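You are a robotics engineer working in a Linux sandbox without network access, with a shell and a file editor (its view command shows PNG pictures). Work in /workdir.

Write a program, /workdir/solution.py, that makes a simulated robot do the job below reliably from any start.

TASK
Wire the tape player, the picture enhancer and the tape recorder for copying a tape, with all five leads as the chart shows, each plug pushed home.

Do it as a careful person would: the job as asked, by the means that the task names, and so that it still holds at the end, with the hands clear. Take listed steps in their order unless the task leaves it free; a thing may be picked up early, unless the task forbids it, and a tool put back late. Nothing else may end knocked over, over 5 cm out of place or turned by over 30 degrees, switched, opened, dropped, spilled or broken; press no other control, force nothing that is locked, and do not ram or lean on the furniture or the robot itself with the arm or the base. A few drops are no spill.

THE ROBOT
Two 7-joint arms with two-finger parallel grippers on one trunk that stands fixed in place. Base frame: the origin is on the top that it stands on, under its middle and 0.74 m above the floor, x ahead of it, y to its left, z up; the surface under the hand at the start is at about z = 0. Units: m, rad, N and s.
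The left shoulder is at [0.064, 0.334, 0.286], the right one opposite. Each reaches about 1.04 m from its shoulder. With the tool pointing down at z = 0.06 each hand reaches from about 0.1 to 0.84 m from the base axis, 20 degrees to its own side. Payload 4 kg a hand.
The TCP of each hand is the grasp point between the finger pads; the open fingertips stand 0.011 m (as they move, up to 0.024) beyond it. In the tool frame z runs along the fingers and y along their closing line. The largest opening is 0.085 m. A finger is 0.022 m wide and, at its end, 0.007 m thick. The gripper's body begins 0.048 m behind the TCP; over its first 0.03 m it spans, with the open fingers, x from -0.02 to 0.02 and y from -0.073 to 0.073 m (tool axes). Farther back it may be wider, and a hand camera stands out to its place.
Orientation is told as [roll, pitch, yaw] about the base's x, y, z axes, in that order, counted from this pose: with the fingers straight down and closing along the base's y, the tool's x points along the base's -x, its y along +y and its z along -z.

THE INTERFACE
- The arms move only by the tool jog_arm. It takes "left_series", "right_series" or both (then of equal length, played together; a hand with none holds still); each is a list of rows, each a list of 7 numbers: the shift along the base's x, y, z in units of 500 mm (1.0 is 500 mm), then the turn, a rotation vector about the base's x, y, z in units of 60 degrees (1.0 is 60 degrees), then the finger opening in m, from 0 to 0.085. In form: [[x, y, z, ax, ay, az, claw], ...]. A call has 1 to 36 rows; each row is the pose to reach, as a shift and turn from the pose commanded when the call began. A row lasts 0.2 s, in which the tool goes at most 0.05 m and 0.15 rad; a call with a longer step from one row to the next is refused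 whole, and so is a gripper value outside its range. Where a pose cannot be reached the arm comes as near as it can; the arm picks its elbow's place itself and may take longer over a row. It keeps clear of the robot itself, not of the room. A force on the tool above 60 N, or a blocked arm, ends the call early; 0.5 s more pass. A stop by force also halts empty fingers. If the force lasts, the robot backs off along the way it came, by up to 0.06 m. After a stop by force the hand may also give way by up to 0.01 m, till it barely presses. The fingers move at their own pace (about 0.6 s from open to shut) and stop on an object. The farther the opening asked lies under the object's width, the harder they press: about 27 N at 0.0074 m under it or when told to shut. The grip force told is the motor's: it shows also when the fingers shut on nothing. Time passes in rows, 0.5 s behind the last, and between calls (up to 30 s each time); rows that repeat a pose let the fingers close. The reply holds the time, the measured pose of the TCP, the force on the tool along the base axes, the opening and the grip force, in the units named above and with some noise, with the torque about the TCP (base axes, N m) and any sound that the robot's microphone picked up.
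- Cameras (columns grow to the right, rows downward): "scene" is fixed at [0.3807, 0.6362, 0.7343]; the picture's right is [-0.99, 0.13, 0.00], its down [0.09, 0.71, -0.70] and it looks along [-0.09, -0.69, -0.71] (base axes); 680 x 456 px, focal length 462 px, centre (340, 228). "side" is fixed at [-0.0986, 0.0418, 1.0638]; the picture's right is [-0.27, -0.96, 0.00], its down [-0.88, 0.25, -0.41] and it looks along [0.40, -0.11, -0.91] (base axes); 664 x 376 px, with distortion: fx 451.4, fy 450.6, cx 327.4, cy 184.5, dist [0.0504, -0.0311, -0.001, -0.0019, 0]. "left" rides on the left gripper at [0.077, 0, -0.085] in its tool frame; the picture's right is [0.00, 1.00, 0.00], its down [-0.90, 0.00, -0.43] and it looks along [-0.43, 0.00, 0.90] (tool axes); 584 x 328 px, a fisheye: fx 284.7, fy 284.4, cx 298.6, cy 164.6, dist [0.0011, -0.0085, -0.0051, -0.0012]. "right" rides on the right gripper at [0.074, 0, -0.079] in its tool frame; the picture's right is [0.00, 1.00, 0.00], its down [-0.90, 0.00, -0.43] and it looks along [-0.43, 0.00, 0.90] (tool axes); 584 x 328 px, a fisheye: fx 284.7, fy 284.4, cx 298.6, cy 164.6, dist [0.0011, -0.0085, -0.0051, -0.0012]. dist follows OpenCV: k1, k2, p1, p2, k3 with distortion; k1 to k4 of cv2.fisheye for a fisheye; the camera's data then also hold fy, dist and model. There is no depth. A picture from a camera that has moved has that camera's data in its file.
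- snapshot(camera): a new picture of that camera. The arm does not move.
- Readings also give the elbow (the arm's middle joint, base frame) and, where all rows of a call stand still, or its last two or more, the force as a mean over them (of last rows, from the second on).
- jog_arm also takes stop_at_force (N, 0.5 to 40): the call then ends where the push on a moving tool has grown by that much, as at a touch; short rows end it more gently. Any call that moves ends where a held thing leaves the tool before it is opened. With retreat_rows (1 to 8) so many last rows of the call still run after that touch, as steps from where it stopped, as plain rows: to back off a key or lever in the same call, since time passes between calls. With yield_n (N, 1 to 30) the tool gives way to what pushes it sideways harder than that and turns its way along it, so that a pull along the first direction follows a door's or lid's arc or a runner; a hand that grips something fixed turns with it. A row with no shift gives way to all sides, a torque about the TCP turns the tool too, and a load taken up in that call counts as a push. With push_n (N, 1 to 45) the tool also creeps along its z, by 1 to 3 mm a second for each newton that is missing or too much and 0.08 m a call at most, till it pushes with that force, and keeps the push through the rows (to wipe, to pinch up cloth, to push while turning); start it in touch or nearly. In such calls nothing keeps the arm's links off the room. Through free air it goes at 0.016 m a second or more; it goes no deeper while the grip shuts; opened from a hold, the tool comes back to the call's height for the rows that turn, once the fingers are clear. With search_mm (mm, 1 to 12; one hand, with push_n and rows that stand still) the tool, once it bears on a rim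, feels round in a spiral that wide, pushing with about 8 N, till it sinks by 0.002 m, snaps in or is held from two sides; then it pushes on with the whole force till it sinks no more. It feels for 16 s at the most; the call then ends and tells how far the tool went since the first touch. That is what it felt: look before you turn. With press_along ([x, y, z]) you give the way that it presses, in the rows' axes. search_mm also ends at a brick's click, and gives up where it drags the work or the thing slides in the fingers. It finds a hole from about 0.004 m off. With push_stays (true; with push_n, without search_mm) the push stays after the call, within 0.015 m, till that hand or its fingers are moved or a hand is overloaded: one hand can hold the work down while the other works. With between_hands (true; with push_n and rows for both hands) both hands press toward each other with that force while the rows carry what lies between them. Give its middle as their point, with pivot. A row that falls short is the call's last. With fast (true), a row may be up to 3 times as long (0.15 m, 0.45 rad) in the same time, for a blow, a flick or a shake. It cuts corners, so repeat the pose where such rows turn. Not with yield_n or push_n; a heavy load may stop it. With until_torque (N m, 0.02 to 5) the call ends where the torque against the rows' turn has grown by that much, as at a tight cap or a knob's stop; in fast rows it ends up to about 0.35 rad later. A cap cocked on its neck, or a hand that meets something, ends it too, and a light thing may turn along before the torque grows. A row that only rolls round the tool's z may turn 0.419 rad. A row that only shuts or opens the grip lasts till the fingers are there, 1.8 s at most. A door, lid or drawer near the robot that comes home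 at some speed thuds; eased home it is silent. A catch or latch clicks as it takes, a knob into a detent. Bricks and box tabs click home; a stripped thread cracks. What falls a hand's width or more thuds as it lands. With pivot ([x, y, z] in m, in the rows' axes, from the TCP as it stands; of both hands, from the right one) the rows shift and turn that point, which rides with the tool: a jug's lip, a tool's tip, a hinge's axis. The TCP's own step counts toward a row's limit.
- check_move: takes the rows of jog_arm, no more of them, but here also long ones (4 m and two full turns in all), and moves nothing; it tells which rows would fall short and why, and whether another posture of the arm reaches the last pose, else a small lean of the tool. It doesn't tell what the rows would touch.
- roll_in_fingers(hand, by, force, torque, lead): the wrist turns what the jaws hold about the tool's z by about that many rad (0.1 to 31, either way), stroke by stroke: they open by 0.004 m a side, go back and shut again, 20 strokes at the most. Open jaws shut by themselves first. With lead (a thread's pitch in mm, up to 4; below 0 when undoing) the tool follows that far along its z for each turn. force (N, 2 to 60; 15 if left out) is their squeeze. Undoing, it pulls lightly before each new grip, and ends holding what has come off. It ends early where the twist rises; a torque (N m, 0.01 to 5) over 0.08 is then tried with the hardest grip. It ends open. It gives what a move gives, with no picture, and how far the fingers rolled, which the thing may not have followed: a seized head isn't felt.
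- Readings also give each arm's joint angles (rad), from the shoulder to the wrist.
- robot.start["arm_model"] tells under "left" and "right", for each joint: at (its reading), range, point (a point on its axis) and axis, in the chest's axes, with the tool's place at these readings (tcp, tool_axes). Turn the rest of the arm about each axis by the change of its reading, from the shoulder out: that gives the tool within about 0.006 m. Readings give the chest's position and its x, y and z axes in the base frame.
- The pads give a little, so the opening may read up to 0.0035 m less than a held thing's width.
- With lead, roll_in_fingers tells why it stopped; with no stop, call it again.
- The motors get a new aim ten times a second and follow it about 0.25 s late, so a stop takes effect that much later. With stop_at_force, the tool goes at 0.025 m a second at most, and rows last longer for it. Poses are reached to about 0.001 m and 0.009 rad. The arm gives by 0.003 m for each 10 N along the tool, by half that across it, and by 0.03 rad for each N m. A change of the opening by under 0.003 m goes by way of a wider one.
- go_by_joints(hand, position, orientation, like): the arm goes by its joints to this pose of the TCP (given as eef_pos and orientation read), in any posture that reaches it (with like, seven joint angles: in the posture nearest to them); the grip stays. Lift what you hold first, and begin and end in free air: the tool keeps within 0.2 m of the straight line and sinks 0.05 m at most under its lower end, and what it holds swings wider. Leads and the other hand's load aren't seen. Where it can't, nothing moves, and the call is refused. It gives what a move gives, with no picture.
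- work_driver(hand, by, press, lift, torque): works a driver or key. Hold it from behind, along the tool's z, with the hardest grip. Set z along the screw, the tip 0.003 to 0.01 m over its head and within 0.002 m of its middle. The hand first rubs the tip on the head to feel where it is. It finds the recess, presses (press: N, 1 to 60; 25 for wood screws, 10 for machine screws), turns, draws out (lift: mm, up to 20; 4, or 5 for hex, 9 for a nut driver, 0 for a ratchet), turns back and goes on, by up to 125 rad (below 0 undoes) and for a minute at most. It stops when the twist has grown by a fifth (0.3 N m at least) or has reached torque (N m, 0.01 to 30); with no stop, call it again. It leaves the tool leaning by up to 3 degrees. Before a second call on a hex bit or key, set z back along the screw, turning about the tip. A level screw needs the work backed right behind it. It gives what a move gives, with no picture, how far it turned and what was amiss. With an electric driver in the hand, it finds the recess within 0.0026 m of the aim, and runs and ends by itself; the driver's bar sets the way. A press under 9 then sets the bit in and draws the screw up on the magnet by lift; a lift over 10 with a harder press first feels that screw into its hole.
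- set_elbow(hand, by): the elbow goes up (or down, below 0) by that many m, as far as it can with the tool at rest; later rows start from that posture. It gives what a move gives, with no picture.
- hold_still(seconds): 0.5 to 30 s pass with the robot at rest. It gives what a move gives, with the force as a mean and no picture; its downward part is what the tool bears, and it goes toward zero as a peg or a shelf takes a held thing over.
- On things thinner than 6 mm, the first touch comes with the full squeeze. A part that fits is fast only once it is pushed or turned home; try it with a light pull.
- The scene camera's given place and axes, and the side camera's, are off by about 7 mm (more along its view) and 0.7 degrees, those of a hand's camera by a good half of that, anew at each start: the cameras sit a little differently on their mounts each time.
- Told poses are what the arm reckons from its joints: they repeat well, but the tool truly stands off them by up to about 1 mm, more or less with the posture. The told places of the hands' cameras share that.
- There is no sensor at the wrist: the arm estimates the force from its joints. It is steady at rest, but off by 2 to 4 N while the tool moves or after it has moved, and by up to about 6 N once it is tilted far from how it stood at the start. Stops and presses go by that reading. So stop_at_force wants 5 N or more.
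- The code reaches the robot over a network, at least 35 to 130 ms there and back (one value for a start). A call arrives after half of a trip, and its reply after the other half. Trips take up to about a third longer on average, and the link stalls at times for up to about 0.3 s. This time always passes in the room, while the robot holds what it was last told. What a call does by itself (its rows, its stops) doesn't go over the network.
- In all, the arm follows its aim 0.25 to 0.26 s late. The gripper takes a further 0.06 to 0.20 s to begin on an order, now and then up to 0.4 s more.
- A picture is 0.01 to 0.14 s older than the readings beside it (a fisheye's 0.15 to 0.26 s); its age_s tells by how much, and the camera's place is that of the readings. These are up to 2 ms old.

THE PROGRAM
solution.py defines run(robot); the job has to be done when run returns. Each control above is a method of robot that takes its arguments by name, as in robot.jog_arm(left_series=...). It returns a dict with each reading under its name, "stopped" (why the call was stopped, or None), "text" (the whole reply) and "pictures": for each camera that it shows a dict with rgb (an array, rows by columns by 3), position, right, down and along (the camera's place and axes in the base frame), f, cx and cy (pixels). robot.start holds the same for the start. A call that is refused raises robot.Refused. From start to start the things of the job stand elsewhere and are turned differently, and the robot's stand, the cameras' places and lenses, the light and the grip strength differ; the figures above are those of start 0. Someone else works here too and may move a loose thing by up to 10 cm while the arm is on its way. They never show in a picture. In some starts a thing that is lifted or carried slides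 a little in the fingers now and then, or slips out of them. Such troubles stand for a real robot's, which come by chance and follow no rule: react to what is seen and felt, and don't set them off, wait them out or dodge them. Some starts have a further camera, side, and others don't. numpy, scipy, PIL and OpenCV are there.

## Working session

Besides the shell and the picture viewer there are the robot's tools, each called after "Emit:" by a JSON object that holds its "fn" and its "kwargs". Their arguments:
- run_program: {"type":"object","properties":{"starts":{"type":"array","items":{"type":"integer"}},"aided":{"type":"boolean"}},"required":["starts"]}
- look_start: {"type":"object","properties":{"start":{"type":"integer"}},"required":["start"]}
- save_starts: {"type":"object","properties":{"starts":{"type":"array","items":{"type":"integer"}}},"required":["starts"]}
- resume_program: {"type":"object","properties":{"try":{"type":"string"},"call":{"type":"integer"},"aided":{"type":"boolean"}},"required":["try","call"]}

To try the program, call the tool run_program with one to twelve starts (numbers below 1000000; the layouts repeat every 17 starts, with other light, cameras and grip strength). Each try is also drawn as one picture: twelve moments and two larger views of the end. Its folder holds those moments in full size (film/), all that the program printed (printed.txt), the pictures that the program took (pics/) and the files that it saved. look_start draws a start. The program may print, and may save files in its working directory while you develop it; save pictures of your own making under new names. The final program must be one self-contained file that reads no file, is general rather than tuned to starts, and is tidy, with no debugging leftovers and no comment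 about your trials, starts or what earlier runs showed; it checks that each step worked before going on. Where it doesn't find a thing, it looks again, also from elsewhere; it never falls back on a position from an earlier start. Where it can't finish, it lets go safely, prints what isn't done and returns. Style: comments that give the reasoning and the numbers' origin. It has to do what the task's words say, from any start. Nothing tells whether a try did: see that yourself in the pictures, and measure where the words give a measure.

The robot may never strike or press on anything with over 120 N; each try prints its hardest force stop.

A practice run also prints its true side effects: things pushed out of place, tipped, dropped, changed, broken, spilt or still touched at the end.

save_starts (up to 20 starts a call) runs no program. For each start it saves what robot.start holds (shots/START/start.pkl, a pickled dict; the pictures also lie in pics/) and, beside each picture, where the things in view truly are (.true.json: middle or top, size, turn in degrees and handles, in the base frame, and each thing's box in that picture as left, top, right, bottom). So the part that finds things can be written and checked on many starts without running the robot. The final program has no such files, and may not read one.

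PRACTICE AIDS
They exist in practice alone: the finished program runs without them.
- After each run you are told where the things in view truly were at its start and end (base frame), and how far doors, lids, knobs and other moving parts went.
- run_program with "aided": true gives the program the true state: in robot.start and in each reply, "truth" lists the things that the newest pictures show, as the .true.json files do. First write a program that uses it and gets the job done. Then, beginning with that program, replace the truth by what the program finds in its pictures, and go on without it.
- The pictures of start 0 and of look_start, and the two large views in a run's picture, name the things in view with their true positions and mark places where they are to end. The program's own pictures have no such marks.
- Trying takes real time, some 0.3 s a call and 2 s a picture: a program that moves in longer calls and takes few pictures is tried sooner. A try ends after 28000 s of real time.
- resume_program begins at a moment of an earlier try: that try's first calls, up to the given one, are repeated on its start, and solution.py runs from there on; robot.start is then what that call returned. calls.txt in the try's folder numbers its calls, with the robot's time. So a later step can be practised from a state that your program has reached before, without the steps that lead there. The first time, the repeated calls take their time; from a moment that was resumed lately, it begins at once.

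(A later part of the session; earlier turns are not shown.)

```bash
cd /workdir && cat src/60_body.py
```

```text
# ---------------------------------------------------------------------------------------------
# Moving without touching
# ---------------------------------------------------------------------------------------------

READY_GAP = 0.024      # empty hands stay nearly shut: so they are slim and hide little
JOINT_SLACK = 0.10     # rad; nearer to a joint's end the arm swings its elbow on its own
JOINT_WEIGHT = np.array([1.5, 2, 1.5, 1.5, 1, 1, 0.8])   # big joints swing more of the arm
PARKED = np.array([0, -0.15, 0, 1.25, 0, 1.8, 0])        # upper arm upright, hand 0.55 m high


class Setback(Exception):
    """A step did not work; the caller looks afresh and tries again."""


def joint_line(*corners):
    return np.concatenate([np.linspace(a, b, int(np.abs(b - a).max() / 0.04) + 2)
                           for a, b in zip(corners, corners[1:])])


class Room:
    """What the arms must keep off."""

    def __init__(self, devices):
        self.devices = devices
        # The table is square to the robot and stands in a corner, with the row of devices in
        # the middle of its 1.25 m width. The chart on its stand is right behind them.
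        middle = np.mean([d.place[:2] for d in devices.values()], 0)
        self.wall = middle[1] - 0.60
        self.back = middle[0] + 0.20
        self.table = np.array([[0.0, self.wall], [self.back, middle[1] + 0.60]])
        self.seated = {}    # the sockets with a plug in them, and the way that its cable leans
        self.chart = np.array([middle[0] + 0.19, middle[1], 0.0])

    def furniture(self, points):
        """Distance from the walls (a lamp hangs high on the back one), the chart and the robot's
        own camera mast with its foot and head."""
        return np.minimum.reduce([
            points[..., 1] - self.wall, self.back - 0.15 * ramp(points[..., 2], 0.55, 0.75) - points[..., 0],
            box_distance(points - self.chart, (0.06, 0.25, 0.38)),
            box_distance(points - [-0.025, 0, 0], (0.10, 0.045, 0.115)),
            segment_distance(points, (-0.01, 0, 0.11), (-0.17, 0, 0.73)) - 0.025,
            norm(points - [-0.14, 0, 0.83]) - 0.10])

    def socket(self, socket):
        return self.devices[socket[0]].socket(socket[1])

    def support(self, points):
        """The height of the table or device top that lies under each point."""
        return np.maximum.reduce([d.size[2] * d.covers(points) for d in self.devices.values()])

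    def hides(self, eye, points):
        """Whether a device stands between the eye and each point."""
        hidden = np.zeros(np.shape(points)[:-1], bool)
        for device, share in itertools.product(self.devices.values(), (0.5, 1)):
            way = (share * device.size[2] - points[..., 2]) / (eye[2] - points[..., 2])
            hidden |= (way > 0) & device.covers(points + way[..., None] * (eye - points))
        return hidden

    def behind_seated_plug(self, eye, point, colour):
        return any(segment_distance(self.socket(socket) + np.outer([0.005, 0.015, 0.025], EZ), eye, point).min() < 0.009
                   for socket in CHART[colour] if socket in self.seated)

    def arches(self, points):
        """Distance from where the cables of seated plugs are likely to be. A cable rises about
        0.065 m over its plug before it bends down; between two plugs, a short one stands as an
        arch and a long one sags."""
        curves = [np.full((4, 3), -1.0)]
        for colour, pair in CHART.items():
            tails = [self.socket(s) + PLUG_LENGTH * EZ for s in pair if s in self.seated]
            for tail, way in zip(tails, (self.seated[s] for s in pair if s in self.seated)):
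                curves.append(tail + np.outer([0, 0.085, 0.085, 0], EZ) + np.outer([0, 0, 0.06, 0.08], way))
            if len(tails) == 2:
                rise = (0.17 if CABLE_LENGTH[colour] < 0.4 else 0.02) * EZ
                curves.append([tails[0], tails[0] + rise, tails[1] + rise, tails[1]])
        t = np.linspace(0, 1, 24)[:, None]
        bezier = [1, 3, 3, 1] * t ** np.arange(4) * (1 - t) ** np.arange(4)[::-1]
        return cKDTree((bezier @ np.array(curves)).reshape(-1, 3)).query(points, distance_upper_bound=0.1)[0].clip(0, 0.1)

    def work(self, points):
        """Distance from the table, the devices and the plugs that stand in them."""
        distances = [points[..., 2]] + [d.distance(points) for d in self.devices.values()]
        for foot in map(self.socket, self.seated):
            distances.append(segment_distance(points, foot, foot + (PLUG_LENGTH - 0.004) * EZ) - BARREL_RADIUS)
        return np.minimum.reduce(distances)


class Body:
    """The robot: its readings, its cameras, and moves that are checked before they are made."""

    def __init__(self, robot):
        self.robot, self.reading = robot, robot.start
        chest = pose(robot.start["chest position"], np.eye(3))   # the trunk is fixed and upright
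        self.arms = {h: Arm(robot.start["arm_model"][h], chest) for h in HANDS}
        self.cameras = {h: Camera(h) for h in HANDS}
        self.opening = {h: READY_GAP for h in HANDS}
        self.first_views = [View(robot.start["pictures"][h], self.cameras[h], self.in_view(h)) for h in HANDS]
        self.told_mount = {h: np.linalg.inv(self.tool(h)) @ view.told
                           for h, view in zip(HANDS, self.first_views)}
        self.room = self.tracker = None
        self.sounds = []
        self.random = np.random.default_rng(0)

    def tool(self, hand):
        axes = Rotation.from_euler("xyz", self.reading[hand + "_orientation"]).as_matrix()
        return pose(self.reading[hand + "_eef_pos"], axes @ FINGERS_DOWN)

    def joints(self, hand):
        return np.array(self.reading[hand + "_joint angles"])

    def gap(self, hand):
        return self.reading[hand + "_finger_gap"]

    def force(self, hand):
        return np.array(self.reading.get(hand + "_mean force", self.reading[hand + "_wrist_force"]))

    # Checks

    def shape(self, hand, q):
        """The whole arm as balls, the hand coarsely: centres for each posture, and radii."""
        arm = self.arms[hand]
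        points, _, tool = arm.forward(q)
        return (np.concatenate([arm.link_centres(points), carried(tool, HAND_HULL[:, :3])], 1),
                np.r_[arm.radii, HAND_HULL[:, 3]])

    def spare(self, hand, q, other=None):
        """For each posture, the room that is left beyond a safe distance from the furniture,
        from the other arm (at posture `other`) and from the arm's own column; and the same for
        the links above the hand from the table and the devices. Below 0 the posture won't do."""
        centres, radii = self.shape(hand, q)
        links, column = len(Arm.LINKS), Arm.COLUMN
        if other is None:
            other = self.joints(OTHER[hand])
        rival, _ = self.shape(OTHER[hand], other[None])
        moving, size = centres[:, column:], radii[column:]
        squares = (moving ** 2).sum(-1)[..., None] + (rival[0] ** 2).sum(-1) - 2 * moving @ rival[0].T
        between = np.sqrt(np.abs(squares)) - size[:, None] - radii
        own = (norm(centres[:, links - 2:, None] - centres[:, None, :column + 2])
               - radii[links - 2:, None] - radii[:column + 2])
        return np.minimum.reduce([
            (self.room.furniture(moving) - size).min(1) - 0.018,
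            (self.room.work(centres[:, column:links]) - radii[column:links]).min(1) - 0.008,
            between.min((1, 2)) - 0.025, own.min((1, 2)) - 0.02,
            0.2 * (self.arms[hand].slack(q) - JOINT_SLACK)])

    def headroom(self, tools):
        """How much more than a safe height hands at these poses have over the work."""
        centres = carried(tools, HAND_HULL[:, :3])
        return (np.minimum(self.room.work(centres) - 0.04, self.room.arches(centres) - 0.02) - HAND_HULL[:, 3]).min(-1)

    def spare_aloft(self, hand, q, other=None):
        return np.minimum(self.spare(hand, q, other), self.headroom(self.arms[hand].forward(q)[2]))

    def clearance(self, tools, balls):
        """For hands at these poses, with their fine shape: the least distance from the work,
        and how deep they reach into the arches. The fingertips may come down onto a surface,
        so they count as 4 mm higher than they are."""
        centres = carried(tools, balls[:, :3])
        centres[..., 2] += 0.004 * (balls[:, 2] > 0.005)
        return ((self.room.work(centres) - balls[:, 3]).min(-1),
                np.maximum(balls[:, 3] + 0.005 - self.room.arches(centres), 0).max(-1))

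    def rehearse(self, hand, q, paths, other=None):
        """Follows each path of poses from its posture: the least room to spare on it."""
        least = np.full(len(q), np.inf)
        q, alive = q.copy(), np.arange(len(q))
        for k in range(max(map(len, paths), default=0)):
            alive = np.array([i for i in alive if k < len(paths[i]) and least[i] > -0.03], int)
            if not len(alive):
                break
            q[alive], left = self.arms[hand].follow(q[alive], np.array([paths[i][k] for i in alive]), 2)
            spare = np.where(left < 0.003, self.spare(hand, q[alive], other), -1)
            least[alive] = np.minimum(least[alive], spare)
        return least

    # Moves

    def jog(self, hand, path, **options):
        """Plays the poses as rows. They are told from the measured pose, so that the arm's
        small standing error is taken out as well."""
        here = self.tool(hand)
        for first in range(0, len(path), 36):
            part = path[first:first + 36]
            rows = [[*(p[:3, 3] - here[:3, 3]) / 0.5,
                     *rotvec(p[:3, :3] @ here[:3, :3].T) / np.radians(60), self.opening[hand]]
                    for p in part]
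            self.reading = self.robot.jog_arm(**{hand + "_series": np.array(rows).tolist()}, **options)
            self.sounds += re.findall(r"\b(?:snap|pop)\b", " ".join(re.findall(r"heard:.*", self.reading["text"])))
            if self.reading["stopped"]:
                break
            here = part[-1]
        return self.reading["stopped"]

    def move(self, hand, *poses, step=0.045, **options):
        """Goes through the poses on straight lines; ends at rest, ready for a picture."""
        path = steps_through([self.tool(hand), *poses], step)
        q = self.joints(hand)[None]
        # Plans keep the safe distances; the real arm may use up a part of them.
        if self.rehearse(hand, q, [path])[0] < min(self.spare(hand, q)[0] - 0.003, -0.012):
            raise Setback("the arm has no room for that move")
        stopped = self.jog(hand, path + path[-1:], **options)
        if not options and (stopped or np.abs(self.tool(hand) - path[-1]).max() > 0.03):
            raise Setback(f"the {hand} arm did not get there ({stopped})")
        return stopped

    def grip(self, hand, opening):
        self.opening[hand] = opening
        self.jog(hand, [self.tool(hand)] * 2)

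    def clear_way(self, hand, line):
        """Whether the arm stays in free air on this close-set line of postures. An end that is
        itself near to something may be left or reached, no more."""
        spare = self.spare_aloft(hand, line)
        gone = np.r_[0, np.cumsum(np.abs(np.diff(line, axis=0)).max(1))]
        allowed = np.minimum(min(0, spare[0]) * ramp(gone, 0.64, 0.32),
                             min(0, spare[-1]) * ramp(gone[-1] - gone, 0.64, 0.32))
        return (spare >= allowed - 0.003).all()

    def route(self, hand, goals):
        """Postures that lead on clear straight lines of the joints to one of the goals, the
        earlier the better."""
        arm, first = self.arms[hand], self.joints(hand)

        def clear(*corners):
            return self.clear_way(hand, joint_line(first, *corners))

        def raised(q):
            return arm.follow(q[None], shifted(arm.forward(q[None])[2][0], 0.12 * EZ), 4)[0][0]

        for goal in goals:
            if clear(goal):
                return [goal]
        for goal in goals:
            a, b = raised(first), raised(goal)
            for vias in ([a], [b], [a, b]):
                if clear(*vias, goal):
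                    return vias + [goal]
        for goal in goals[:3]:
            a, b = raised(first), raised(goal)
            vias = (a + (b - a) * self.random.uniform(0.2, 0.8, (1500, 1))
                    + self.random.normal(size=(1500, 7)) * self.random.uniform(0.1, 0.8, (1500, 1)))
            vias = vias[self.spare_aloft(hand, vias) > 0.01]
            effort = norm((vias - a) * JOINT_WEIGHT) + norm((vias - b) * JOINT_WEIGHT)
            for via in vias[np.argsort(effort)[:600:3]]:
                for corners in ([via], [a, via, b]):
                    if clear(*corners, goal):
                        return corners + [goal]
        return None

    def reach(self, hand, *goals):
        """Goes to one of these postures; the other arm makes way if it has to."""
        free = [goal for goal in goals if self.spare(hand, goal[None])[0] > -0.002]
        route = self.route(hand, free)
        if route is None or len(route) > 1:
            self.park(OTHER[hand])
            route = self.route(hand, goals)
        if route is None:
            raise Setback(f"no clear way for the {hand} arm")
        self.travel(hand, route)

    def travel(self, hand, route):
        """Takes the empty hand along a route. Rows are twice as fast as go_by_joints, but leave
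        the elbow to the arm: they serve for as long as it goes a clear way, as foreseen."""
        arm = self.arms[hand]
        goal, line = route[-1], joint_line(self.joints(hand), *route)
        tools = arm.forward(line)[2]
        swings = norm(rotvec(tools[1:, :3, :3] @ tools[:-1, :3, :3].transpose(0, 2, 1)))
        rows = np.r_[0, np.cumsum(np.maximum.reduce([norm(np.diff(tools[:, :3, 3], axis=0)) / 0.046,
                                                     np.abs(np.diff(line, axis=0)).max(1) / 0.18,
                                                     swings / 0.135]))]
        marks = np.linspace(0, rows[-1], int(rows[-1]) + 2)[1:]
        path = list(arm.forward(np.array([np.interp(marks, rows, joint) for joint in line.T]).T)[2])
        foreseen = [self.joints(hand)]
        for tool in path:
            foreseen.append(arm.follow(foreseen[-1][None], tool, 3)[0][0])
        if np.abs(np.diff(foreseen, axis=0)).max() < 0.3 and self.clear_way(hand, joint_line(*foreseen, goal)):
            for part in np.array_split(np.arange(len(path)), len(path) // 20 + 1):
                if self.jog(hand, steps_through([self.tool(hand)] + [path[i] for i in part])):
                    raise Setback(f"the {hand} arm was stopped ({self.reading['stopped']})")
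                if np.abs(self.joints(hand) - foreseen[part[-1] + 1]).max() > 0.2:
                    break
            if (np.abs(self.joints(hand) - goal).max() < 0.6
                    and np.abs(self.tool(hand) - path[-1]).max() < 0.03):
                return
            route = self.route(hand, [goal])
        self.go_by_joints(hand, route)

    def go_by_joints(self, hand, route):
        while route:
            line = np.linspace(self.joints(hand), route[0], 13)
            tools = self.arms[hand].forward(line)[2]
            way = tools[:, :3, 3]
            # Beyond its bounds the robot would take a way of its own, unchecked here.
            if (segment_distance(way, way[0], way[-1]).max() > 0.12
                    or way[:, 2].min() < min(way[0, 2], way[-1, 2]) - 0.035):
                route.insert(0, line[6])
                continue
            target = route.pop(0)
            angles = Rotation.from_matrix(tools[-1, :3, :3] @ FINGERS_DOWN).as_euler("xyz")
            try:
                self.reading = self.robot.go_by_joints(hand=hand, position=way[-1].tolist(),
                                                       orientation=angles.tolist(), like=target.tolist())
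            except self.robot.Refused as refusal:
                raise Setback(f"the {hand} arm refused: {refusal}")
            if self.reading["stopped"] or np.abs(self.joints(hand) - target).max() > 0.4:
                raise Setback(f"the {hand} arm did not get there ({self.reading['stopped']})")

    def in_view(self, hand):
        """The parts of the robot that may stand before this hand's camera, as balls."""
        fingers = hand_balls(self.gap(hand))
        own, radii = self.shape(hand, self.joints(hand)[None])
        other, _ = self.shape(OTHER[hand], self.joints(OTHER[hand])[None])
        return np.r_[np.c_[outward(self.tool(hand), fingers[:, :3]), fingers[:, 3]],
                     np.c_[own[0], radii][:len(Arm.LINKS)], np.c_[other[0], radii]]

    def view(self, hand):
        picture = self.robot.snapshot(camera=hand)["pictures"][hand]
        view = View(picture, self.cameras[hand], self.in_view(hand))
        if self.tracker:
            self.tracker.learn(view)
        return view

    def mount(self, hand):
        """The hand camera's pose in tool axes."""
        return self.told_mount[hand] @ self.cameras[hand].correction

    def park(self, hand):
        """Draws the arm up over its own column, where it is in nobody's way, if it can."""
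        if np.abs(self.joints(hand) - PARKED)[:6].max() > 0.1:
            goal = np.r_[PARKED[:6], np.clip(self.joints(hand)[6], -2, 2)]
            route = self.route(hand, [goal])
            if route and np.abs(self.tool(hand) - self.arms[hand].forward(goal[None])[2][0])[:3, 2:].max() > 0.03:
                self.travel(hand, route)

    def look_at(self, hand, target, eyes, tops=level(np.arange(0, 2 * np.pi, np.pi / 6))):
        """A picture of the target from one of the places `eyes`, the one that is nearest for
        the arm; None if it reaches none. `tops` are the ways that the picture's top may point."""
        goals, arm, now = [], self.arms[hand], self.joints(hand)
        for eye, top in itertools.product(eyes, tops):
            along = unit(target - eye)
            right = unit(np.cross(along, top))
            # The fingers hide the picture's foot, so the target is put above its middle.
            axes = np.c_[right, np.cross(along, right), along] @ turn(-0.17 * EX)
            goals.append(pose(eye, axes) @ np.linalg.inv(self.mount(hand)))
        goals = [goal for goal, spare in zip(goals, self.headroom(np.reshape(goals, (-1, 4, 4)))) if spare > 0.003]
        if not goals:
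            return None
        q, left = arm.follow(np.tile(now, (len(goals), 1)), np.array(goals), 14)
        q = q[(left < 1e-3) & (self.spare(hand, q, PARKED) > 0.01)]
        if len(q) < 3:
            q = np.r_[q, arm.postures(goals)[1]]
            q = q[self.spare(hand, q, PARKED) > 0.005]
        if not len(q):
            return None
        self.reach(hand, *q[np.argsort(norm((q - now) * JOINT_WEIGHT))[:6]])
        self.jog(hand, [self.tool(hand)])   # a picture is up to 0.26 s old
        return self.view(hand)
```

```bash
cd /workdir && cat src/70_plan.py; cat p1.py; cat lib.py; cat mock.py; cat exp/dev.py; cat mk.sh ed.py
```

```text
# ---------------------------------------------------------------------------------------------
# Planning a carry
# ---------------------------------------------------------------------------------------------
# A plug lies flat and has to go in upright. So the fingers shut across it with the hand leaning
# back over the cable; a quarter turn forward then stands it on its pin, with the hand still
# above the device. What is held has a frame: x along the lead toward the pin, z toward the hand.
# Choices are ranked by costs, scaled so that 1 is a marked drawback.

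GRIP_STATION = 0.0195   # behind the barrel's face; the pads then clear the device by 4 mm
HOVER = 0.012           # of the pin's tip over the device
LEAST_CLEARANCE = 0.003


def hold(lean, depth, reverse=False):
    """The tool's pose in the frame of what it holds. It leans toward the cable by `lean`, and
    the pads' lowest corner reaches `depth` past the lead's axis. The camera is on the pin's
    side unless `reverse`."""
    sin, cos = np.sin(abs(lean)), np.cos(lean)
    # The pads touch the lead from `first` to `last`, counted from that corner.
    first = -depth * sin / cos
    last = min(depth * cos / max(sin, 1e-6), 2 * PAD_HALF * cos + (depth - 2 * PAD_HALF * sin) * sin / cos)
    last = depth * cos / sin if depth < 2 * PAD_HALF * sin else last
    way = 1 if lean >= 0 else -1
    x, z = np.array([cos, 0, way * sin]), np.array([way * sin, 0, -cos])
    tcp = np.array([-way * (first + last) / 2, 0, -depth]) + way * PAD_HALF * x - PAD_END * z
    return aligned(tcp, -x if reverse else x, z)


@dataclass(eq=False)
class Grasp:
    frame: np.ndarray     # of the lead, once the shutting fingers have turned it straight
    hold: np.ndarray
    station: float        # how far along the lead from the barrel's face
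    gap: float            # of the fingers as they come down
    kind: tuple           # grasps of a kind are alike for the arm
    cost: float

    @property
    def tool(self):
        return self.frame @ self.hold

    @property
    def width(self):
        return 2 * (BARREL_RADIUS if self.station < BARREL_LENGTH else CABLE_RADIUS)


@dataclass(eq=False)
class Carry:
    grasp: Grasp
    end: np.ndarray       # the frame that the lead is brought to
    cost: float
    way_in: list = None   # the tool's poses: aloft, just over the lead, and at it
    way: list = None      # ... from the lift to just over the end
    way_out: list = None  # ... and from the end back aloft
    hand: str = None
    posture: np.ndarray = None

    @property
    def path(self):
        return steps_through(self.way_in + self.way + self.way_out)


class Planner:
    """Finds the ways in which one plug, as just seen, can be carried."""

    def __init__(self, body, plug, cable, ground, whim):
        self.body, self.room = body, body.room
        self.plug, self.cable, self.ground = plug, cable, ground
        self.whim = whim   # a random part of the costs, so that a failure is not just repeated

    def grasps(self, stations, leans, skews, reversals):
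        """The grasps that have room, the best of each kind. Skewed ones fit in nearer to a
        device; the flat pads turn the light plug straight as they shut."""
        found = []
        for (station, point, along), roll in itertools.product(stations, np.radians(np.arange(-150, 181, 30))):
            radius = BARREL_RADIUS if station < BARREL_LENGTH else CABLE_RADIUS
            frame = aligned(point, along, EZ + 0.001 * EX) @ pose(0, turn(roll * EX))
            aloft = self.room.work(point) > radius + 0.003
            if roll and not aloft:
                continue
            depths = {radius - 0.0004: 0.0} | ({radius + 0.003: -0.2} if aloft else {})
            for lean, skew, reverse, depth in itertools.product(np.radians(leans), np.radians(skews), reversals, depths):
                gap = round(2 * radius + 0.010 + 0.022 * abs(np.sin(skew)), 3)
                found.append(Grasp(frame @ pose(0, turn(skew * EZ)), hold(lean, depth, reverse), station, gap,
                                   (round(station / 0.05), roll, lean, skew, reverse),
                                   4 * skew ** 2 + depths[depth] + 0.6 * (radius < BARREL_RADIUS) + 8 * station))
        own = cKDTree(self.cable)
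        for gap, width in {(g.gap, g.width) for g in found}:
            group = [g for g in found if (g.gap, g.width) == (gap, width)]
            tools, balls = np.array([g.tool for g in group]), hand_balls(gap)
            clear, arch = self.body.clearance(tools, balls)
            tips = np.concatenate([b[b[:, 2] > -0.005] for b in (balls, hand_balls(width))])
            pinch = (self.ground.distance(carried(tools, tips[:, :3])) - tips[:, 3]).min(1)
            push = np.maximum(balls[:, 3] + CABLE_RADIUS - own.query(carried(tools, balls[:, :3]))[0], 0).max(1)
            costs = (0.6 * ramp(clear, 0.005, LEAST_CLEARANCE) + 25 * arch + 60 * push
                     + 0.5 * ramp(pinch, 0.005, 0) + 4 * ramp(pinch, 0, -0.003))
            for grasp, cost, fits in zip(group, costs, clear > LEAST_CLEARANCE):
                grasp.cost += cost + self.whim * self.body.random.random() if fits else np.inf
        best = {g.kind: g for g in sorted(found, key=lambda g: -g.cost) if np.isfinite(g.cost)}
        return sorted(best.values(), key=lambda g: g.cost)

    def seating(self, socket, limit=3.5):
        """The best carry that ends in the socket, or None."""
        plug, foot = self.plug, self.room.socket(socket)
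        partner = PARTNER[socket]
        front, first = -self.room.devices[socket[0]].frame[:3, 0], partner not in self.room.seated
        # The cable bends away from the hand. It should bend toward the lead's other socket,
        # and also toward the front while the other plug still lies there.
        best_side = heading(-unit(self.room.socket(partner) - foot) - 0.5 * first * front)
        sides = np.arange(0, 2 * np.pi, np.pi / 12)
        ends = np.array([aligned(foot + GRIP_STATION * EZ, -EZ, side) for side in level(sides)])
        carries = []
        for grasp in self.grasps([(GRIP_STATION, plug.point(GRIP_STATION), plug.axis)],
                                 (58, 50, 42, 32, 22, 12), (0, -12, 12, -24, 24), (False,))[:30]:
            clear, arch = self.body.clearance(ends @ grasp.hold, hand_balls(READY_GAP))
            # From a hand that is low the camera doesn't see the ring.
            costs = (grasp.cost + 25 * arch + 0.3 * ramp(clear, 0.008, 0.004) + 0.7 * (0.85 - grasp.hold[0, 2])
                     + (0.5 if first else 0.15) * wrap(sides - best_side) ** 2
                     + self.whim * self.body.random.random(len(sides)))
            carries += [Carry(grasp, end, cost) for end, cost, fits in zip(ends, costs, clear > 0.004)
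                        if fits and cost < limit + self.whim]
        # Coming from the front, the plug passes no standing ones, and keeps its mate off the devices.
        over = (PIN_LENGTH[plug.colour] + HOVER) * EZ
        return self.best(carries, lambda carry: [over + (0.09 if first else 0.05) * front, over])

    def shifting(self, socket):
        """The best carry to a place from which the plug can be seated, or None. For this the
        hand may lean any way, and take the cable where the plug is hemmed in."""
        plug, cable = self.plug, self.cable
        stations = [(behind, plug.point(behind), plug.axis) for behind in (0.013, 0.007, GRIP_STATION)]
        for i in range(2, len(cable) - 2, 2):
            point, along = cable[i].copy(), cable[i - 2] - cable[i + 2]
            if point[2] < self.room.support(point) + 0.005:
                point[2], along[2] = self.room.support(point) + CABLE_RADIUS, 0
            stations.append((PLUG_LENGTH + i * CABLE_STEP, point, unit(along)))
        grasps = self.grasps(stations, (0, -25, 25, -50, 50), (0, -25, 25), (False, True))[:60]
        for centre, axis in self.resting_places(socket) if grasps else []:
            laid = Plug(plug.colour, centre, axis)
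            if Planner(self.body, laid, laid.point([0.04, 0.05]), self.ground, 0).seating(socket, 2.0) is None:
                continue
            carries = [Carry(g, aligned(laid.point(g.station) + self.rest_height(g) * EZ, axis, EZ), g.cost)
                       for g in grasps]
            # A plug that hangs from the fingers is set down first, and its cable laid behind it.
            carry = self.best(carries, lambda c: [(0.025 + c.grasp.station) * EZ + 0.5 * (c.grasp.station - 0.013) * axis,
                                                  0.02 * EZ])
            if carry:
                return carry
        return None

    @staticmethod
    def rest_height(grasp):
        """How far above a lying plug's axis this hold ends, with the fingertips just clear."""
        corners = outward(grasp.hold, [(PAD_HALF, 0, PAD_END), (-PAD_HALF, 0, PAD_END)])
        return max(0, -corners[:, 2].min() - BARREL_RADIUS) + 0.001

    def resting_places(self, socket):
        """Free, flat places with room for the hand, that the cable can reach: (centre, axis)."""
        plug, room, partner = self.plug, self.room, PARTNER[socket]
        spots = self.ground.points[::9, ::9].reshape(-1, 3) + (BARREL_RADIUS - CABLE_RADIUS) * EZ
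        spots = spots[(self.ground.freedom(spots) > 0.015) & (norm(spots - plug.centre) > 0.01)]
        axes = np.tile(level(np.arange(0, 2 * np.pi, np.pi / 8)), (len(spots), 1))
        centres = np.repeat(spots, 16, 0)
        tails, on_table = centres - 0.025 * axes, centres[:, 2] < 0.02
        if partner in room.seated:
            # The arch takes up about 0.09 m of the cable, and the way down to the table more.
            anchor, reach = room.socket(partner), CABLE_LENGTH[plug.colour] - np.where(on_table, 0.125, 0.09)
        else:
            anchor, reach = self.cable[-1] + 0.1 * unit(self.cable[-1] - plug.centre), 1.0
        pull = (tails - anchor) * [1, 1, 0]
        free = np.minimum.reduce([self.ground.freedom(centres + ahead * axes) for ahead in (0.012, -0.005, -0.02)])
        columns = np.minimum.reduce([norm((centres - arm.points[0])[:, :2]) for arm in self.body.arms.values()])
        frames = np.tile(np.eye(4), (len(axes), 1, 1))
        frames[:, :3, 0], frames[:, :3, 1], frames[:, :3, 3] = axes, np.cross(EZ, axes), centres - 0.0065 * axes
        costs = (4 * norm(centres - plug.centre) + 0.3 * (1 - axes @ plug.axis) + 1.5 * (1 - (axes * unit(pull)).sum(1))
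                 + ramp(free, 0.032, 0.018) + ramp(columns, 0.24, 0.12) + ramp(room.furniture(centres), 0.16, 0.06)
                 + ramp(norm(pull), 0.14, 0.07) + (2.0 if plug.colour == "white" else 0.3) * ~on_table
                 + self.whim * self.body.random.random(len(axes)))
        order = np.argsort(costs)
        order = order[((free > 0.016) & (norm(pull) < reach))[order]][:1200]
        if not len(order):
            return
        # The plug may settle a little off, so the hand needs its room with some to spare.
        balls = hand_balls(READY_GAP + 0.02)
        rooms = [self.body.clearance(frames[order] @ hold(np.radians(lean), -0.01), balls) for lean in (55, 40, 25)]
        costs[order] += np.min([3 * ramp(clear, 0.018, 0) + 25 * arch + 0.2 * i for i, (clear, arch) in enumerate(rooms)], 0)
        for _ in range(8):
            best = order[costs[order].argmin()]
            yield centres[best], axes[best]
            costs += 10 * (norm(centres - centres[best]) + 0.08 * norm(axes - axes[best]) < 0.06)

    def lay_out(self, carry, stops):
        """Works out a carry's poses; False if the hand or the plug has no room on its way.
        `stops` are the last places that it passes, counted from its end."""
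        grasp, body = carry.grasp, self.body

        def aloft(tool):
            raised = [shifted(tool, rise * EZ) for rise in np.arange(0.03, 0.22, 0.03)]
            return raised[np.argmax(np.r_[body.headroom(raised)[:-1] > 0, True])]

        near, last = shifted(grasp.tool, 0.025 * grasp.frame[:3, 2]), carry.end @ grasp.hold
        off = shifted(last, 0.02 * carry.end[:3, 2] - 0.03 * last[:3, 2])
        carry.way_in, carry.way_out = [aloft(near), near, grasp.tool], [last, off, aloft(off)]
        for way, gap in ((carry.way_in, grasp.gap), (carry.way_out, READY_GAP)):
            if body.clearance(steps_through(way, 0.008), hand_balls(gap))[0].min() < LEAST_CLEARANCE:
                return False

        # The lead is tipped the short way and turned about the upright, both at once.
        start, arrival = grasp.frame[:3, 3], carry.end[:3, 3] + stops[0]
        whole = Rotation.from_matrix(carry.end[:3, :3] @ grasp.frame[:3, :3].T)
        spin = wrap(2 * np.arctan2(*whole.as_quat()[2:])) * EZ
        tip = rotvec(turn(-spin) @ whole.as_matrix())
        ahead = np.array([min(grasp.station, GRIP_STATION) + a for a in (0.006, -0.007, -0.02)])
        held = np.c_[inward(grasp.hold, np.outer(ahead, EX)), [0.006] * 3]
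        balls = np.r_[hand_balls(grasp.width), held]
        shares = np.linspace(0, 1, 7)
        for height in np.unique(np.maximum(max(start[2] + 0.025, arrival[2] - 0.02), [0, 0.10, 0.125, 0.17])):
            a, b = np.r_[start[:2], height], np.r_[arrival[:2], max(height, arrival[2])]
            frames = [pose(a + s * (b - a), turn(s * spin) @ turn(s * tip) @ grasp.frame[:3, :3]) for s in shares]
            carry.way = [frame @ grasp.hold for frame in frames + [shifted(carry.end, stops[1])]]
            clear, arch = body.clearance(steps_through(carry.way, 0.012, 0.08), balls)
            if clear.min() > 0.008:
                carry.cost += 10 * arch.max()
                return True
        return False

    def best(self, carries, stops):
        """Of the carries that an arm can make from end to end in one posture, the best."""
        body, postures, best = self.body, {}, None
        carries = sorted(carries, key=lambda c: c.cost)

        def ends(carry):
            return ((carry.grasp.kind, shifted(carry.grasp.tool, 0.05 * EZ)),
                    (tuple(np.round((carry.end @ carry.grasp.hold)[:3] * 25).ravel()), carry.end @ carry.grasp.hold))

        for first in range(0, len(carries), 16):
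            batch = carries[first:first + 16]
            if best and batch[0].cost > best[0] - 0.4:
                break
            laid_out = functools.cache(lambda carry: self.lay_out(carry, stops(carry)))
            for hand, arm in body.arms.items():
                new = {key: tool for carry in batch for key, tool in ends(carry) if (hand, key) not in postures}
                if new:
                    index, q = arm.postures(list(new.values()))
                    fits = body.spare(hand, q, PARKED) > -0.005
                    postures.update({(hand, key): q[fits & (index == i)] for i, key in enumerate(new)})
                tries = [(carry, q) for carry in batch
                         if all(len(postures[hand, key]) for key, _ in ends(carry)) and laid_out(carry)
                         for q in postures[hand, carry.grasp.kind]]
                if not tries:
                    continue
                paths = {carry: carry.path for carry in {carry for carry, _ in tries}}
                q, _ = arm.follow(np.array([q for _, q in tries]), np.array([c.way_in[0] for c, _ in tries]), 4)
                spares = body.rehearse(hand, q, [paths[carry] for carry, _ in tries], PARKED)
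                efforts = norm((q - body.joints(hand)) * JOINT_WEIGHT)
                for (carry, _), posture, spare, effort in zip(tries, q, spares, efforts):
                    cost = carry.cost + 0.08 * effort + 0.6 * ramp(spare, 0.025, 0)
                    if spare > 0 and (best is None or cost < best[0]):
                        best = cost, carry, hand, posture
        if best is None:
            return None
        _, carry, carry.hand, carry.posture = best
        return carry
from lib import *
class G0(Ground):
    def __init__(s,T,plug,room):
        s.points=surface(room,plug.centre-0.27,plug.centre+0.27,s.CELL,CABLE_RADIUS); L=[]
        for t in T:
            if t['name'].endswith(' lead') and not t['name'].startswith(plug.colour):
                C=np.array(t['corners']); L+=[np.c_[np.linspace(a,b,30),[0.002]*30] for a,b in zip(C,C[1:]) if norm(a-b)<0.15]
        s.leads=np.concatenate(L); s.tree=cKDTree(s.leads[:,:3]); on=s.points[...,2]<0.01
        so=np.any([norm(s.points-room.socket(k))<0.013 for k in PARTNER],0)
        s.free=ndimage.distance_transform_edt(~((s.tree.query(s.points,distance_upper_bound=0.01)[0]<0.003)|so|(on!=ndimage.minimum_filter(on,3))))*s.CELL
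def tplugs(T,col):
    C=np.array([t for t in T if t['name']==col+' lead'][0]['corners']); out=[]
    for t in T:
        if t['name']==col+' plug':
            P=np.array(t['centre']); ax=level(np.radians(t['yaw']+90)); c=C[norm(C-P).argmin()]
            if ax@(P-c)<0: ax=-ax
            out.append(Plug(col,P,ax))
    return sorted(out,key=lambda p:-p.centre[1])
def desc(c): return 'none' if c is None else '%s lean %d skew %d rev %d st %.3f side %d cost %.2f'%(c.hand,round(np.degrees(c.grasp.kind[2])),round(np.degrees(c.grasp.kind[3])),c.grasp.kind[4],c.grasp.station,round(np.degrees(heading(c.end[:3,2]+c.end[:3,0]))),c.cost)
ORD=[('enhancer','IN'),('player','VIDEO OUT'),('enhancer','OUT'),('recorder','VIDEO IN'),('player','SOUND 2'),('recorder','SOUND 1'),('player','SOUND 1'),('recorder','SOUND 2'),('player','PAUSE'),('recorder','PAUSE')]
if __name__=='__main__':
  for s in map(int,sys.argv[1:]):
    b=body(start(s)); T=truth(s)
    for so in ORD:
        col=LEAD_OF[so]; P=tplugs(T,col); way=unit(b.room.socket(PARTNER[so])-b.room.socket(so))
        P=[p for p in P if p.axis[1]*way[1]<0]
        if P:
            p=settled(P[0],b.room); t=time.time()
            pl=Planner(b,p,p.point(0.038+np.arange(20)*0.006)*[1,1,0]+[0,0,p.centre[2]-0.0045],G0(T,p,b.room),0)
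            c=pl.seating(so); o='%d %s %s %s %d: %s %.1fs'%(s,col,so[0],p.centre.round(2),np.degrees(heading(p.axis)),desc(c),time.time()-t)
            if c is None:
                c=pl.shifting(so); o+='  SHIFT '+desc(c)+(' to %s'%c.end[:3,3].round(2) if c else '')+' %.1fs'%(time.time()-t)
            print(o,flush=True)
        b.room.seated[so]=way
import glob,pickle,time,sys,json
for f in sorted(glob.glob('/workdir/src/*.py')): exec(compile(open(f).read(),f,'exec'))
np.set_printoptions(precision=4,suppress=True,linewidth=170)
from mont import mont
def start(s): return pickle.load(open(f'/workdir/shots/{s}/start.pkl','rb'))
def load(run):
    d=sorted(glob.glob('/workdir/runs/%03d_*'%run))[0] if isinstance(run,int) else run
    out=[]
    with open(d+'/log.pkl','rb') as f:
        while True:
            try: out.append(pickle.load(f))
            except Exception: break
    return out
def snaps(run): return {n:(kw['camera'],r['pictures'][kw['camera']],r) for name,n,kw,r in load(run) if name=='snapshot'}
def bgr(p): return np.ascontiguousarray((p['rgb'] if isinstance(p,dict) else p)[...,::-1]).astype(np.uint8)
def truth(n):
    T={}
    for f in glob.glob(f'/workdir/shots/{n}/pics/*.true.json'):
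        for t in json.load(open(f))['things']: T[(t['name'],tuple(t['centre']))]=t
    return list(T.values())
class Fake:
    def __init__(s,n): s.start=start(n)
def body(S):
    f=Fake.__new__(Fake); f.start=S; b=Body(f)
    dev={n:fit_device(n,[r for v in b.first_views for r in find_rings(v,DEVICES[n][0][2])]) for n in DEVICES}
    b.room=Room(dev); b.tracker=Tracker(b.cameras,dev)
    for v in b.first_views: b.tracker.learn(v)
    return b
def replay(run,b=None,upto=10**9):
    """yields (n, body, view, reply) for each hand picture of a run"""
    L=load(run); b=b or body(L[0][3])
    for name,n,kw,r in L[1:]:
        if n>upto: break
        if name=='snapshot':
            h=kw['camera']
            if h in HANDS:
                v=View(r['pictures'][h],b.cameras[h],b.in_view(h)); v.n=n; b.tracker.learn(v); yield n,b,v,r
        elif name!='check_move': b.reading=r
def draw(im,v,p,col=(255,255,0),z=1):
    s=unit(np.cross(p.axis,p.centre-v.eye)); prof=[(-0.01,0),(0,0),(0,.0065),(.026,.0065),(.026,.0046),(.038,.0032)]
    P=[p.point(a)+s*r for a,r in prof]+[p.point(a)-s*r for a,r in prof[::-1]]
    cv2.polylines(im,[(((v.project(np.array(P))+.5)*z-.5)*16).astype(np.int32)],True,col,1,cv2.LINE_AA,4)
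def pic(v,z=1): return cv2.resize(bgr(np.clip(v.rgb,0,255)),None,fx=z,fy=z,interpolation=cv2.INTER_CUBIC)
import sys,runpy,pickle,json,glob,os,numpy as np
from scipy.spatial.transform import Rotation
M=runpy.run_path('/workdir/solution.py'); globals().update({k:v for k,v in M.items() if not k.startswith('__')})
class Mock:
    class Refused(Exception): pass
    def __init__(s,n):
        s.start=pickle.load(open(f'/workdir/shots/{n}/start.pkl','rb'))
        T={}
        for f in glob.glob(f'/workdir/shots/{n}/pics/*.true.json'):
            for t in json.load(open(f))['things']: T[(t['name'],tuple(t['centre']))]=t
        s.start['truth']=list(T.values())
        s.arms={h:Arm(s.start['arm_model'][h],pose(s.start['chest position'],np.eye(3))) for h in HANDS}
        s.q={h:np.array(s.start[h+'_joint angles']) for h in HANDS}; s.t=0; s.g={h:0.085 for h in HANDS}
    def T(s,h): return s.arms[h].forward(s.q[h][None])[2][0]
    def rd(s):
        r=dict(s.start); r['pictures']={}; r['text']=''; r['time']=s.t
        for h in HANDS:
            T=s.T(h); r[h+'_eef_pos']=T[:3,3].round(4).tolist(); r[h+'_orientation']=Rotation.from_matrix(T[:3,:3]@FINGERS_DOWN).as_euler('xyz').tolist(); r[h+'_joint angles']=s.q[h].tolist(); r[h+'_finger_gap']=max(s.g[h],0.011)
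        return r
    def jog_arm(s,**kw):
        for h in HANDS:
            T=s.T(h)
            for row in kw.get(h+'_series',[]):
                s.q[h]=s.arms[h].follow(s.q[h][None],pose(T[:3,3]+np.array(row[:3])*.5,turn(np.array(row[3:6])*np.pi/3)@T[:3,:3]),3)[0][0]; s.t+=0.2; s.g[h]=row[6]
        s.t+=0.6; return s.rd()
    def go_by_joints(s,hand,position,orientation,like):
        s.t+=0.7+np.abs(s.q[hand]-like).max()*2.8; s.q[hand]=np.array(like); return s.rd()
    def hold_still(s,seconds): s.t+=seconds; return s.rd()
    def snapshot(s,camera): return {'pictures':{camera:dict(s.start['pictures'][camera])},'text':'','truth':s.start['truth']}
if __name__=='__main__':
    os.chdir('/workdir/tmp'); run(Mock(int(sys.argv[1])))


# ======================= development harness (not part of the program) =======================
import pickle, time
np.set_printoptions(precision=4,suppress=True,linewidth=170)
class Spy:
    def __init__(s,robot):
        s.r=robot; s.Refused=robot.Refused; s.start=dict(robot.start); s.n=0; s.last=s.start; s.f=open('log.pkl','wb'); s.verbose=False; s.tag=''
        pickle.dump(('start',0,{},s.start),s.f)
    def __getattr__(s,name):
        def call(**kw):
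            r=getattr(s.r,name)(**kw); s.n+=1
            if name=='snapshot':
                r['last']={k:v for k,v in s.last.items() if k not in('pictures','truth','text','arm_model')}; r['tag']=s.tag
                r['pictures'][kw['camera']]['n']=s.n
            elif name!='check_move':
                s.last=r
                h=kw.get('hand') or ('left' if 'left_series' in kw else 'right')
                extra=[l for l in r['text'].split('\n') if not any(k in l for k in ('chest','allow a turn','time:','left_','right_','so far'))]
                if s.verbose or extra: print('   #%d %.1f'%(s.n,r['time']),name,h,r[h+'_eef_pos'],'F',r.get(h+'_mean force',r[h+'_wrist_force']),'gap',r[h+'_finger_gap'],*(['dq',np.abs(np.array(kw['like'])-r[h+'_joint angles']).max().round(3)] if 'like' in kw else []),*extra)
            pickle.dump((name,s.n,kw,r),s.f); s.f.flush()
            return r
        return call
#!/bin/bash
# mk.sh [exp files]: concatenates the sources (and development extras) into solution.py
cd /workdir; cat src/*.py "$@" > solution.py; python3 -m py_compile solution.py; date
import re
def sub(f,a,b,n=1):
    f=f if '/' in f else __import__('glob').glob('/workdir/src/'+f+'*')[0]
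    s=open(f).read(); assert s.count(a)>=1,('missing',a[:70]); assert n!=1 or s.count(a)==1,('many',a[:70]); open(f,'w').write(s.replace(a,b))
def between(f,a,b,new):
    """replaces from a up to (not including) b"""
    f=f if '/' in f else __import__('glob').glob('/workdir/src/'+f+'*')[0]
    s=open(f).read(); i=s.index(a); j=len(s) if b is None else s.index(b,i+1); open(f,'w').write(s[:i]+new+s[j:])
```

View /workdir/start0/pics/000_scene.png

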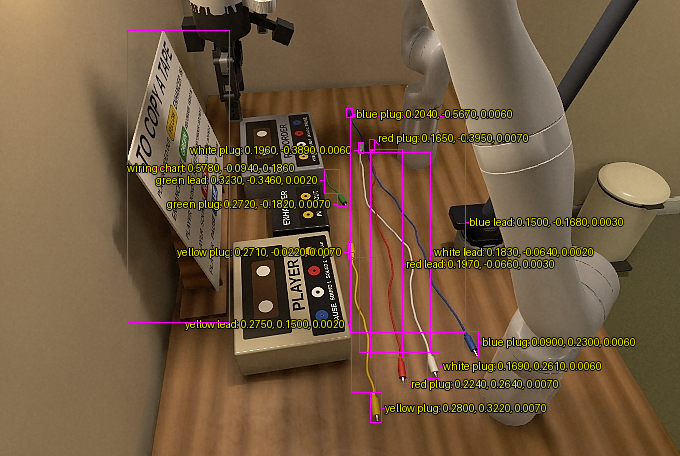

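View /workdir/start0/pics/000_side.png

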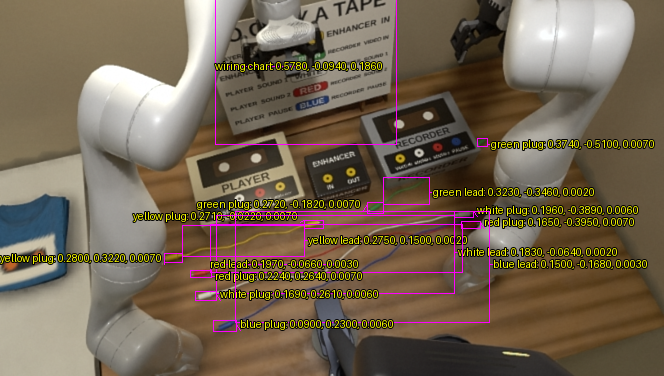

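```bash
cd /workdir && ls runs runs/*; cat c3.py; cat c4.py; cat exp/e4.py; cat exp/e3.py; cat show.py mont.py
```

```text
runs:
002_start12
003_start12
004_start12
005_start12
006_start12

runs/002_start12:
calls.txt
film
film.png
log.pkl
pics
printed.txt
solution.py

runs/003_start12:
calls.txt
film
film.png
log.pkl
pics
printed.txt
solution.py

runs/004_start12:
film
film.png
log.pkl
pics
printed.txt
solution.py

runs/005_start12:
I.pkl
calls.txt
film
film.png
log.pkl
pics
printed.txt
solution.py

runs/006_start12:
calls.txt
film
film.png
log.pkl
pics
printed.txt
solution.py
from lib import *
t=time.time(); good=[];bad=[]
for s in range(20):
    b=body(start(s)); T=truth(s); o=''
    for v in b.first_views:
        o+=' '+''.join(str(len(sight_rings(v,d))) for d in b.room.devices.values())
    for v in b.first_views:
        for c in CHART:
            P=np.array([t['centre'] for t in T if t['name']==c+' plug']); F=spot_plugs(v,c,b.room)
            for p in P:
                if v.shows(p+np.array([[0.015,0.03,0],[-0.015,-0.03,0]])).all() and b.room.work(p+np.linspace(0.02,0.3,20)[:,None]*(v.eye-p)).min()>0.005:
                    m=[f for f in F if norm(f.centre-p)<0.03]; o+=' %s%.2f'%(c[0],m[0].match if m else 0)
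            bad+=[(round(f.match,2),c,s,f.centre.round(2)) for f in F if norm(P-f.centre).min()>0.03][:1]
    print(s,o)
for c in CHART: print(sorted([x for x in bad if x[1]==c],key=lambda x:-x[0])[:4])
from lib import *
V=[body(start(s)).first_views[k] for s,k in((7,0),(4,0),(13,1))]+[v for n,b,v,r in replay(5) if n in(40,46,57)]
ims=[]
for v in V:
    m=v.maps; col=np.stack([m['red']+m['yellow'],m['green']+m['yellow'],m['blue']],-1)
    p=pic(v); p[v.free<0.5,0]=120
    ims+=[p,bgr(np.clip(col,0,1)*255),bgr(np.clip(np.stack([m['white']]*3,-1),0,1)*255)]
mont(ims,3,'tmp/a.png',0.95)
def run(robot):
    t0=time.time(); print('T0',t0)
    robot=Spy(robot); robot.verbose=True; b=Body(robot)
    V=[v for v in b.first_views if v.camera.name in HANDS]
    dev={n:fit_device(n,[r for v in V for r in find_rings(v,DEVICES[n][0][2])]) for n in DEVICES}
    b.room=Room(dev); mid=dev['enhancer'].place[1]
    T=robot.start['truth']
    def lookout(h,s):
        robot.tag='lookout'
        b.look_at(h,np.array([0.28,mid+s*0.24,0]),[np.array([x,mid+s*y,0.46]) for x in(0.25,0.33) for y in (0.24,0.3)],[EX])
    for h,s,n in(('left',1,'player'),('right',-1,'recorder')):
        b.opening[h]=0.024
        c=dev[n].socket('SOUND 2' if s>0 else 'SOUND 1'); robot.tag='cal'
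        V.append(b.look_at(h,c,[c+[-0.03,-s*0.05,0.19]],[s*EY])); print('Q',b.joints(h))
        V.append(b.look_at(h,c,[c+[-0.03,s*0.15,0.13]],[s*EY])); print('Q',b.joints(h))
        V.append(b.look_at(h,c,[c+[-0.05,0,0.18]],[EX])); print('Q',b.joints(h))
        lookout(h,s); print('Q',b.joints(h))
    for h,s in(('left',1),('right',-1)):
        for col,k in(('white',0),('blue' if s>0 else 'red',0),('yellow' if s>0 else 'green',-1)):
            P=sorted([t['centre'] for t in T if t['name']==col+' plug'],key=lambda c:-s*c[1])
            if not P: continue
            p=np.array(P[k]); robot.tag=col
            try:
                b.look_at(h,p,[p+d*unit([dx,dy,1]) for dx in(0.35,) for dy in(-0.3,0.3) for d in(0.19,0.27)]); print('Q',b.joints(h))
                b.look_at(h,p,[p+d*unit([dx,dy,1]) for dx in(-0.35,) for dy in(-0.3,0.3) for d in(0.19,0.27)]); print('Q',b.joints(h))
            except Setback as e: print(e)
        lookout(h,s)
    print('T1',time.time(),time.time()-t0)
I=np.array([[-0.2973193493066375, 0.9407440108086165, 0.16310092168836812, 0.4591434227693855], [0.8154142336059599, 0.3390551430941001, -0.4691921115856959, 0.1595040574212366], [-0.4966898752347208, -0.0065050802575199376, -0.8679037111167116, 0.10570547845197129], [0.0, 0.0, 0.0, 1.0]]);S=np.array([0.4648044780533109, 0.1445367783511096, 0.07499999999999998])

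def run(robot):
    print(list(robot.start))
    import os; print(os.getcwd(),os.path.exists('/workdir/shots/12/start.pkl'),os.listdir('.'))
    robot=Spy(robot); robot.verbose=False
    b=Body.__new__(Body); b.robot=robot; b.reading=robot.start; b.opening={'left':0,'right':0.085}; b.cameras={n:Camera(n) for n in('left','right','scene','side')}
    h='left'; ey=unit(I[:3,1]*[1,1,0]); ex=np.cross(ey,EZ)
    def mv(T,step=0.02,**o):
        p=steps_through([b.tool(h),T],step); return b.jog(h,p+p[-1:],**o)
    def poke(dx,dy,tilt,search=False):
        R=turn(ey*np.radians(tilt)); tip=S-0.01*EZ
        T=pose(tip+R@(I[:3,3]-tip)+ex*dx/1000+ey*dy/1000,R@I[:3,:3])
        mv(shifted(T,0.014*EZ)); f0=b.force(h)
        st=mv(shifted(T,-0.008*EZ),0.002,stop_at_force=15)
        print('POKE',dx,dy,tilt,'-> d',(b.tool(h)-T)[:3,3]@np.c_[ex,ey,EZ]*1000,'F',b.force(h)-f0,'snap' in b.reading['text'])
        if search:
            b.jog(h,[b.tool(h)]*2,push_n=16,search_mm=5,press_along=[0,0,-1])
            print('SEARCH -> d',(b.tool(h)-T)[:3,3]@np.c_[ex,ey,EZ]*1000,'F',b.force(h)-f0,'snap' in b.reading['text'])
        b.view('right')
        mv(shifted(b.tool(h),0.016*EZ),0.003)
    for a in ((0,0,0),(1,0,0),(-1,0,0),(0,1,0),(0,-1,0),(2,0,0),(-2,0,0),(0,2,0),(0,-2,0),(0,3,0,True),(3.5,0,0,True),(0,0,4),(0,0,-4),(0,0,9),(0,0,-9),(0,0,0)): poke(*a)
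    mv(shifted(I,0.014*EZ)); b.view('right'); b.view('left')
    mv(shifted(I,-0.008*EZ),0.002,stop_at_force=15)
    robot.verbose=True
    for k in range(5): mv(shifted(b.tool(h),0.0015*EZ))
    mv(shifted(I,-0.008*EZ),0.002,stop_at_force=20)
    b.grip(h,0.026); b.view('left')
    mv(shifted(b.tool(h),-0.05*I[:3,2])); b.view('left');b.view('right')
    mv(shifted(b.tool(h),-0.12*I[:3,2])); b.view('left');b.view('right');b.view('scene');b.view('side')
from lib import *
# show.py run cols scale n1 n2 ... (or a-b ranges)
S=snaps(int(sys.argv[1])); ns=[]
for a in sys.argv[4:]:
    if '-' in a: lo,hi=map(int,a.split('-')); ns+=[n for n in S if lo<=n<=hi]
    else: ns.append(int(a))
mont([bgr(S[n][1]) for n in ns],int(sys.argv[2]),'tmp/a.png',float(sys.argv[3]),labels=['%d %s %s'%(n,S[n][0],S[n][2]['tag']) for n in ns])
import sys, cv2, numpy as np
def mont(ims, cols, out, scale=1.0, labels=None):
    ims=[cv2.imread(i) if isinstance(i,str) else i for i in ims]
    ims=[cv2.resize(i,None,fx=scale,fy=scale,interpolation=cv2.INTER_CUBIC if scale>1 else cv2.INTER_AREA) if scale!=1 else i.copy() for i in ims]
    h=max(i.shape[0] for i in ims); w=max(i.shape[1] for i in ims)
    rows=(len(ims)+cols-1)//cols
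    M=np.zeros((rows*h,cols*w,3),np.uint8)
    for k,i in enumerate(ims):
        if labels: cv2.putText(i,str(labels[k]),(4,16),0,0.55,(0,255,255),2)
        M[k//cols*h:k//cols*h+i.shape[0],k%cols*w:k%cols*w+i.shape[1]]=i
    cv2.imwrite(out,M)
if __name__=='__main__':
    import os
    mont(sys.argv[4:],int(sys.argv[2]),sys.argv[1],float(sys.argv[3]),labels=[p.replace('.png','').replace('/pics/',' ').replace('shots/','')[-22:] for p in sys.argv[4:]])
```

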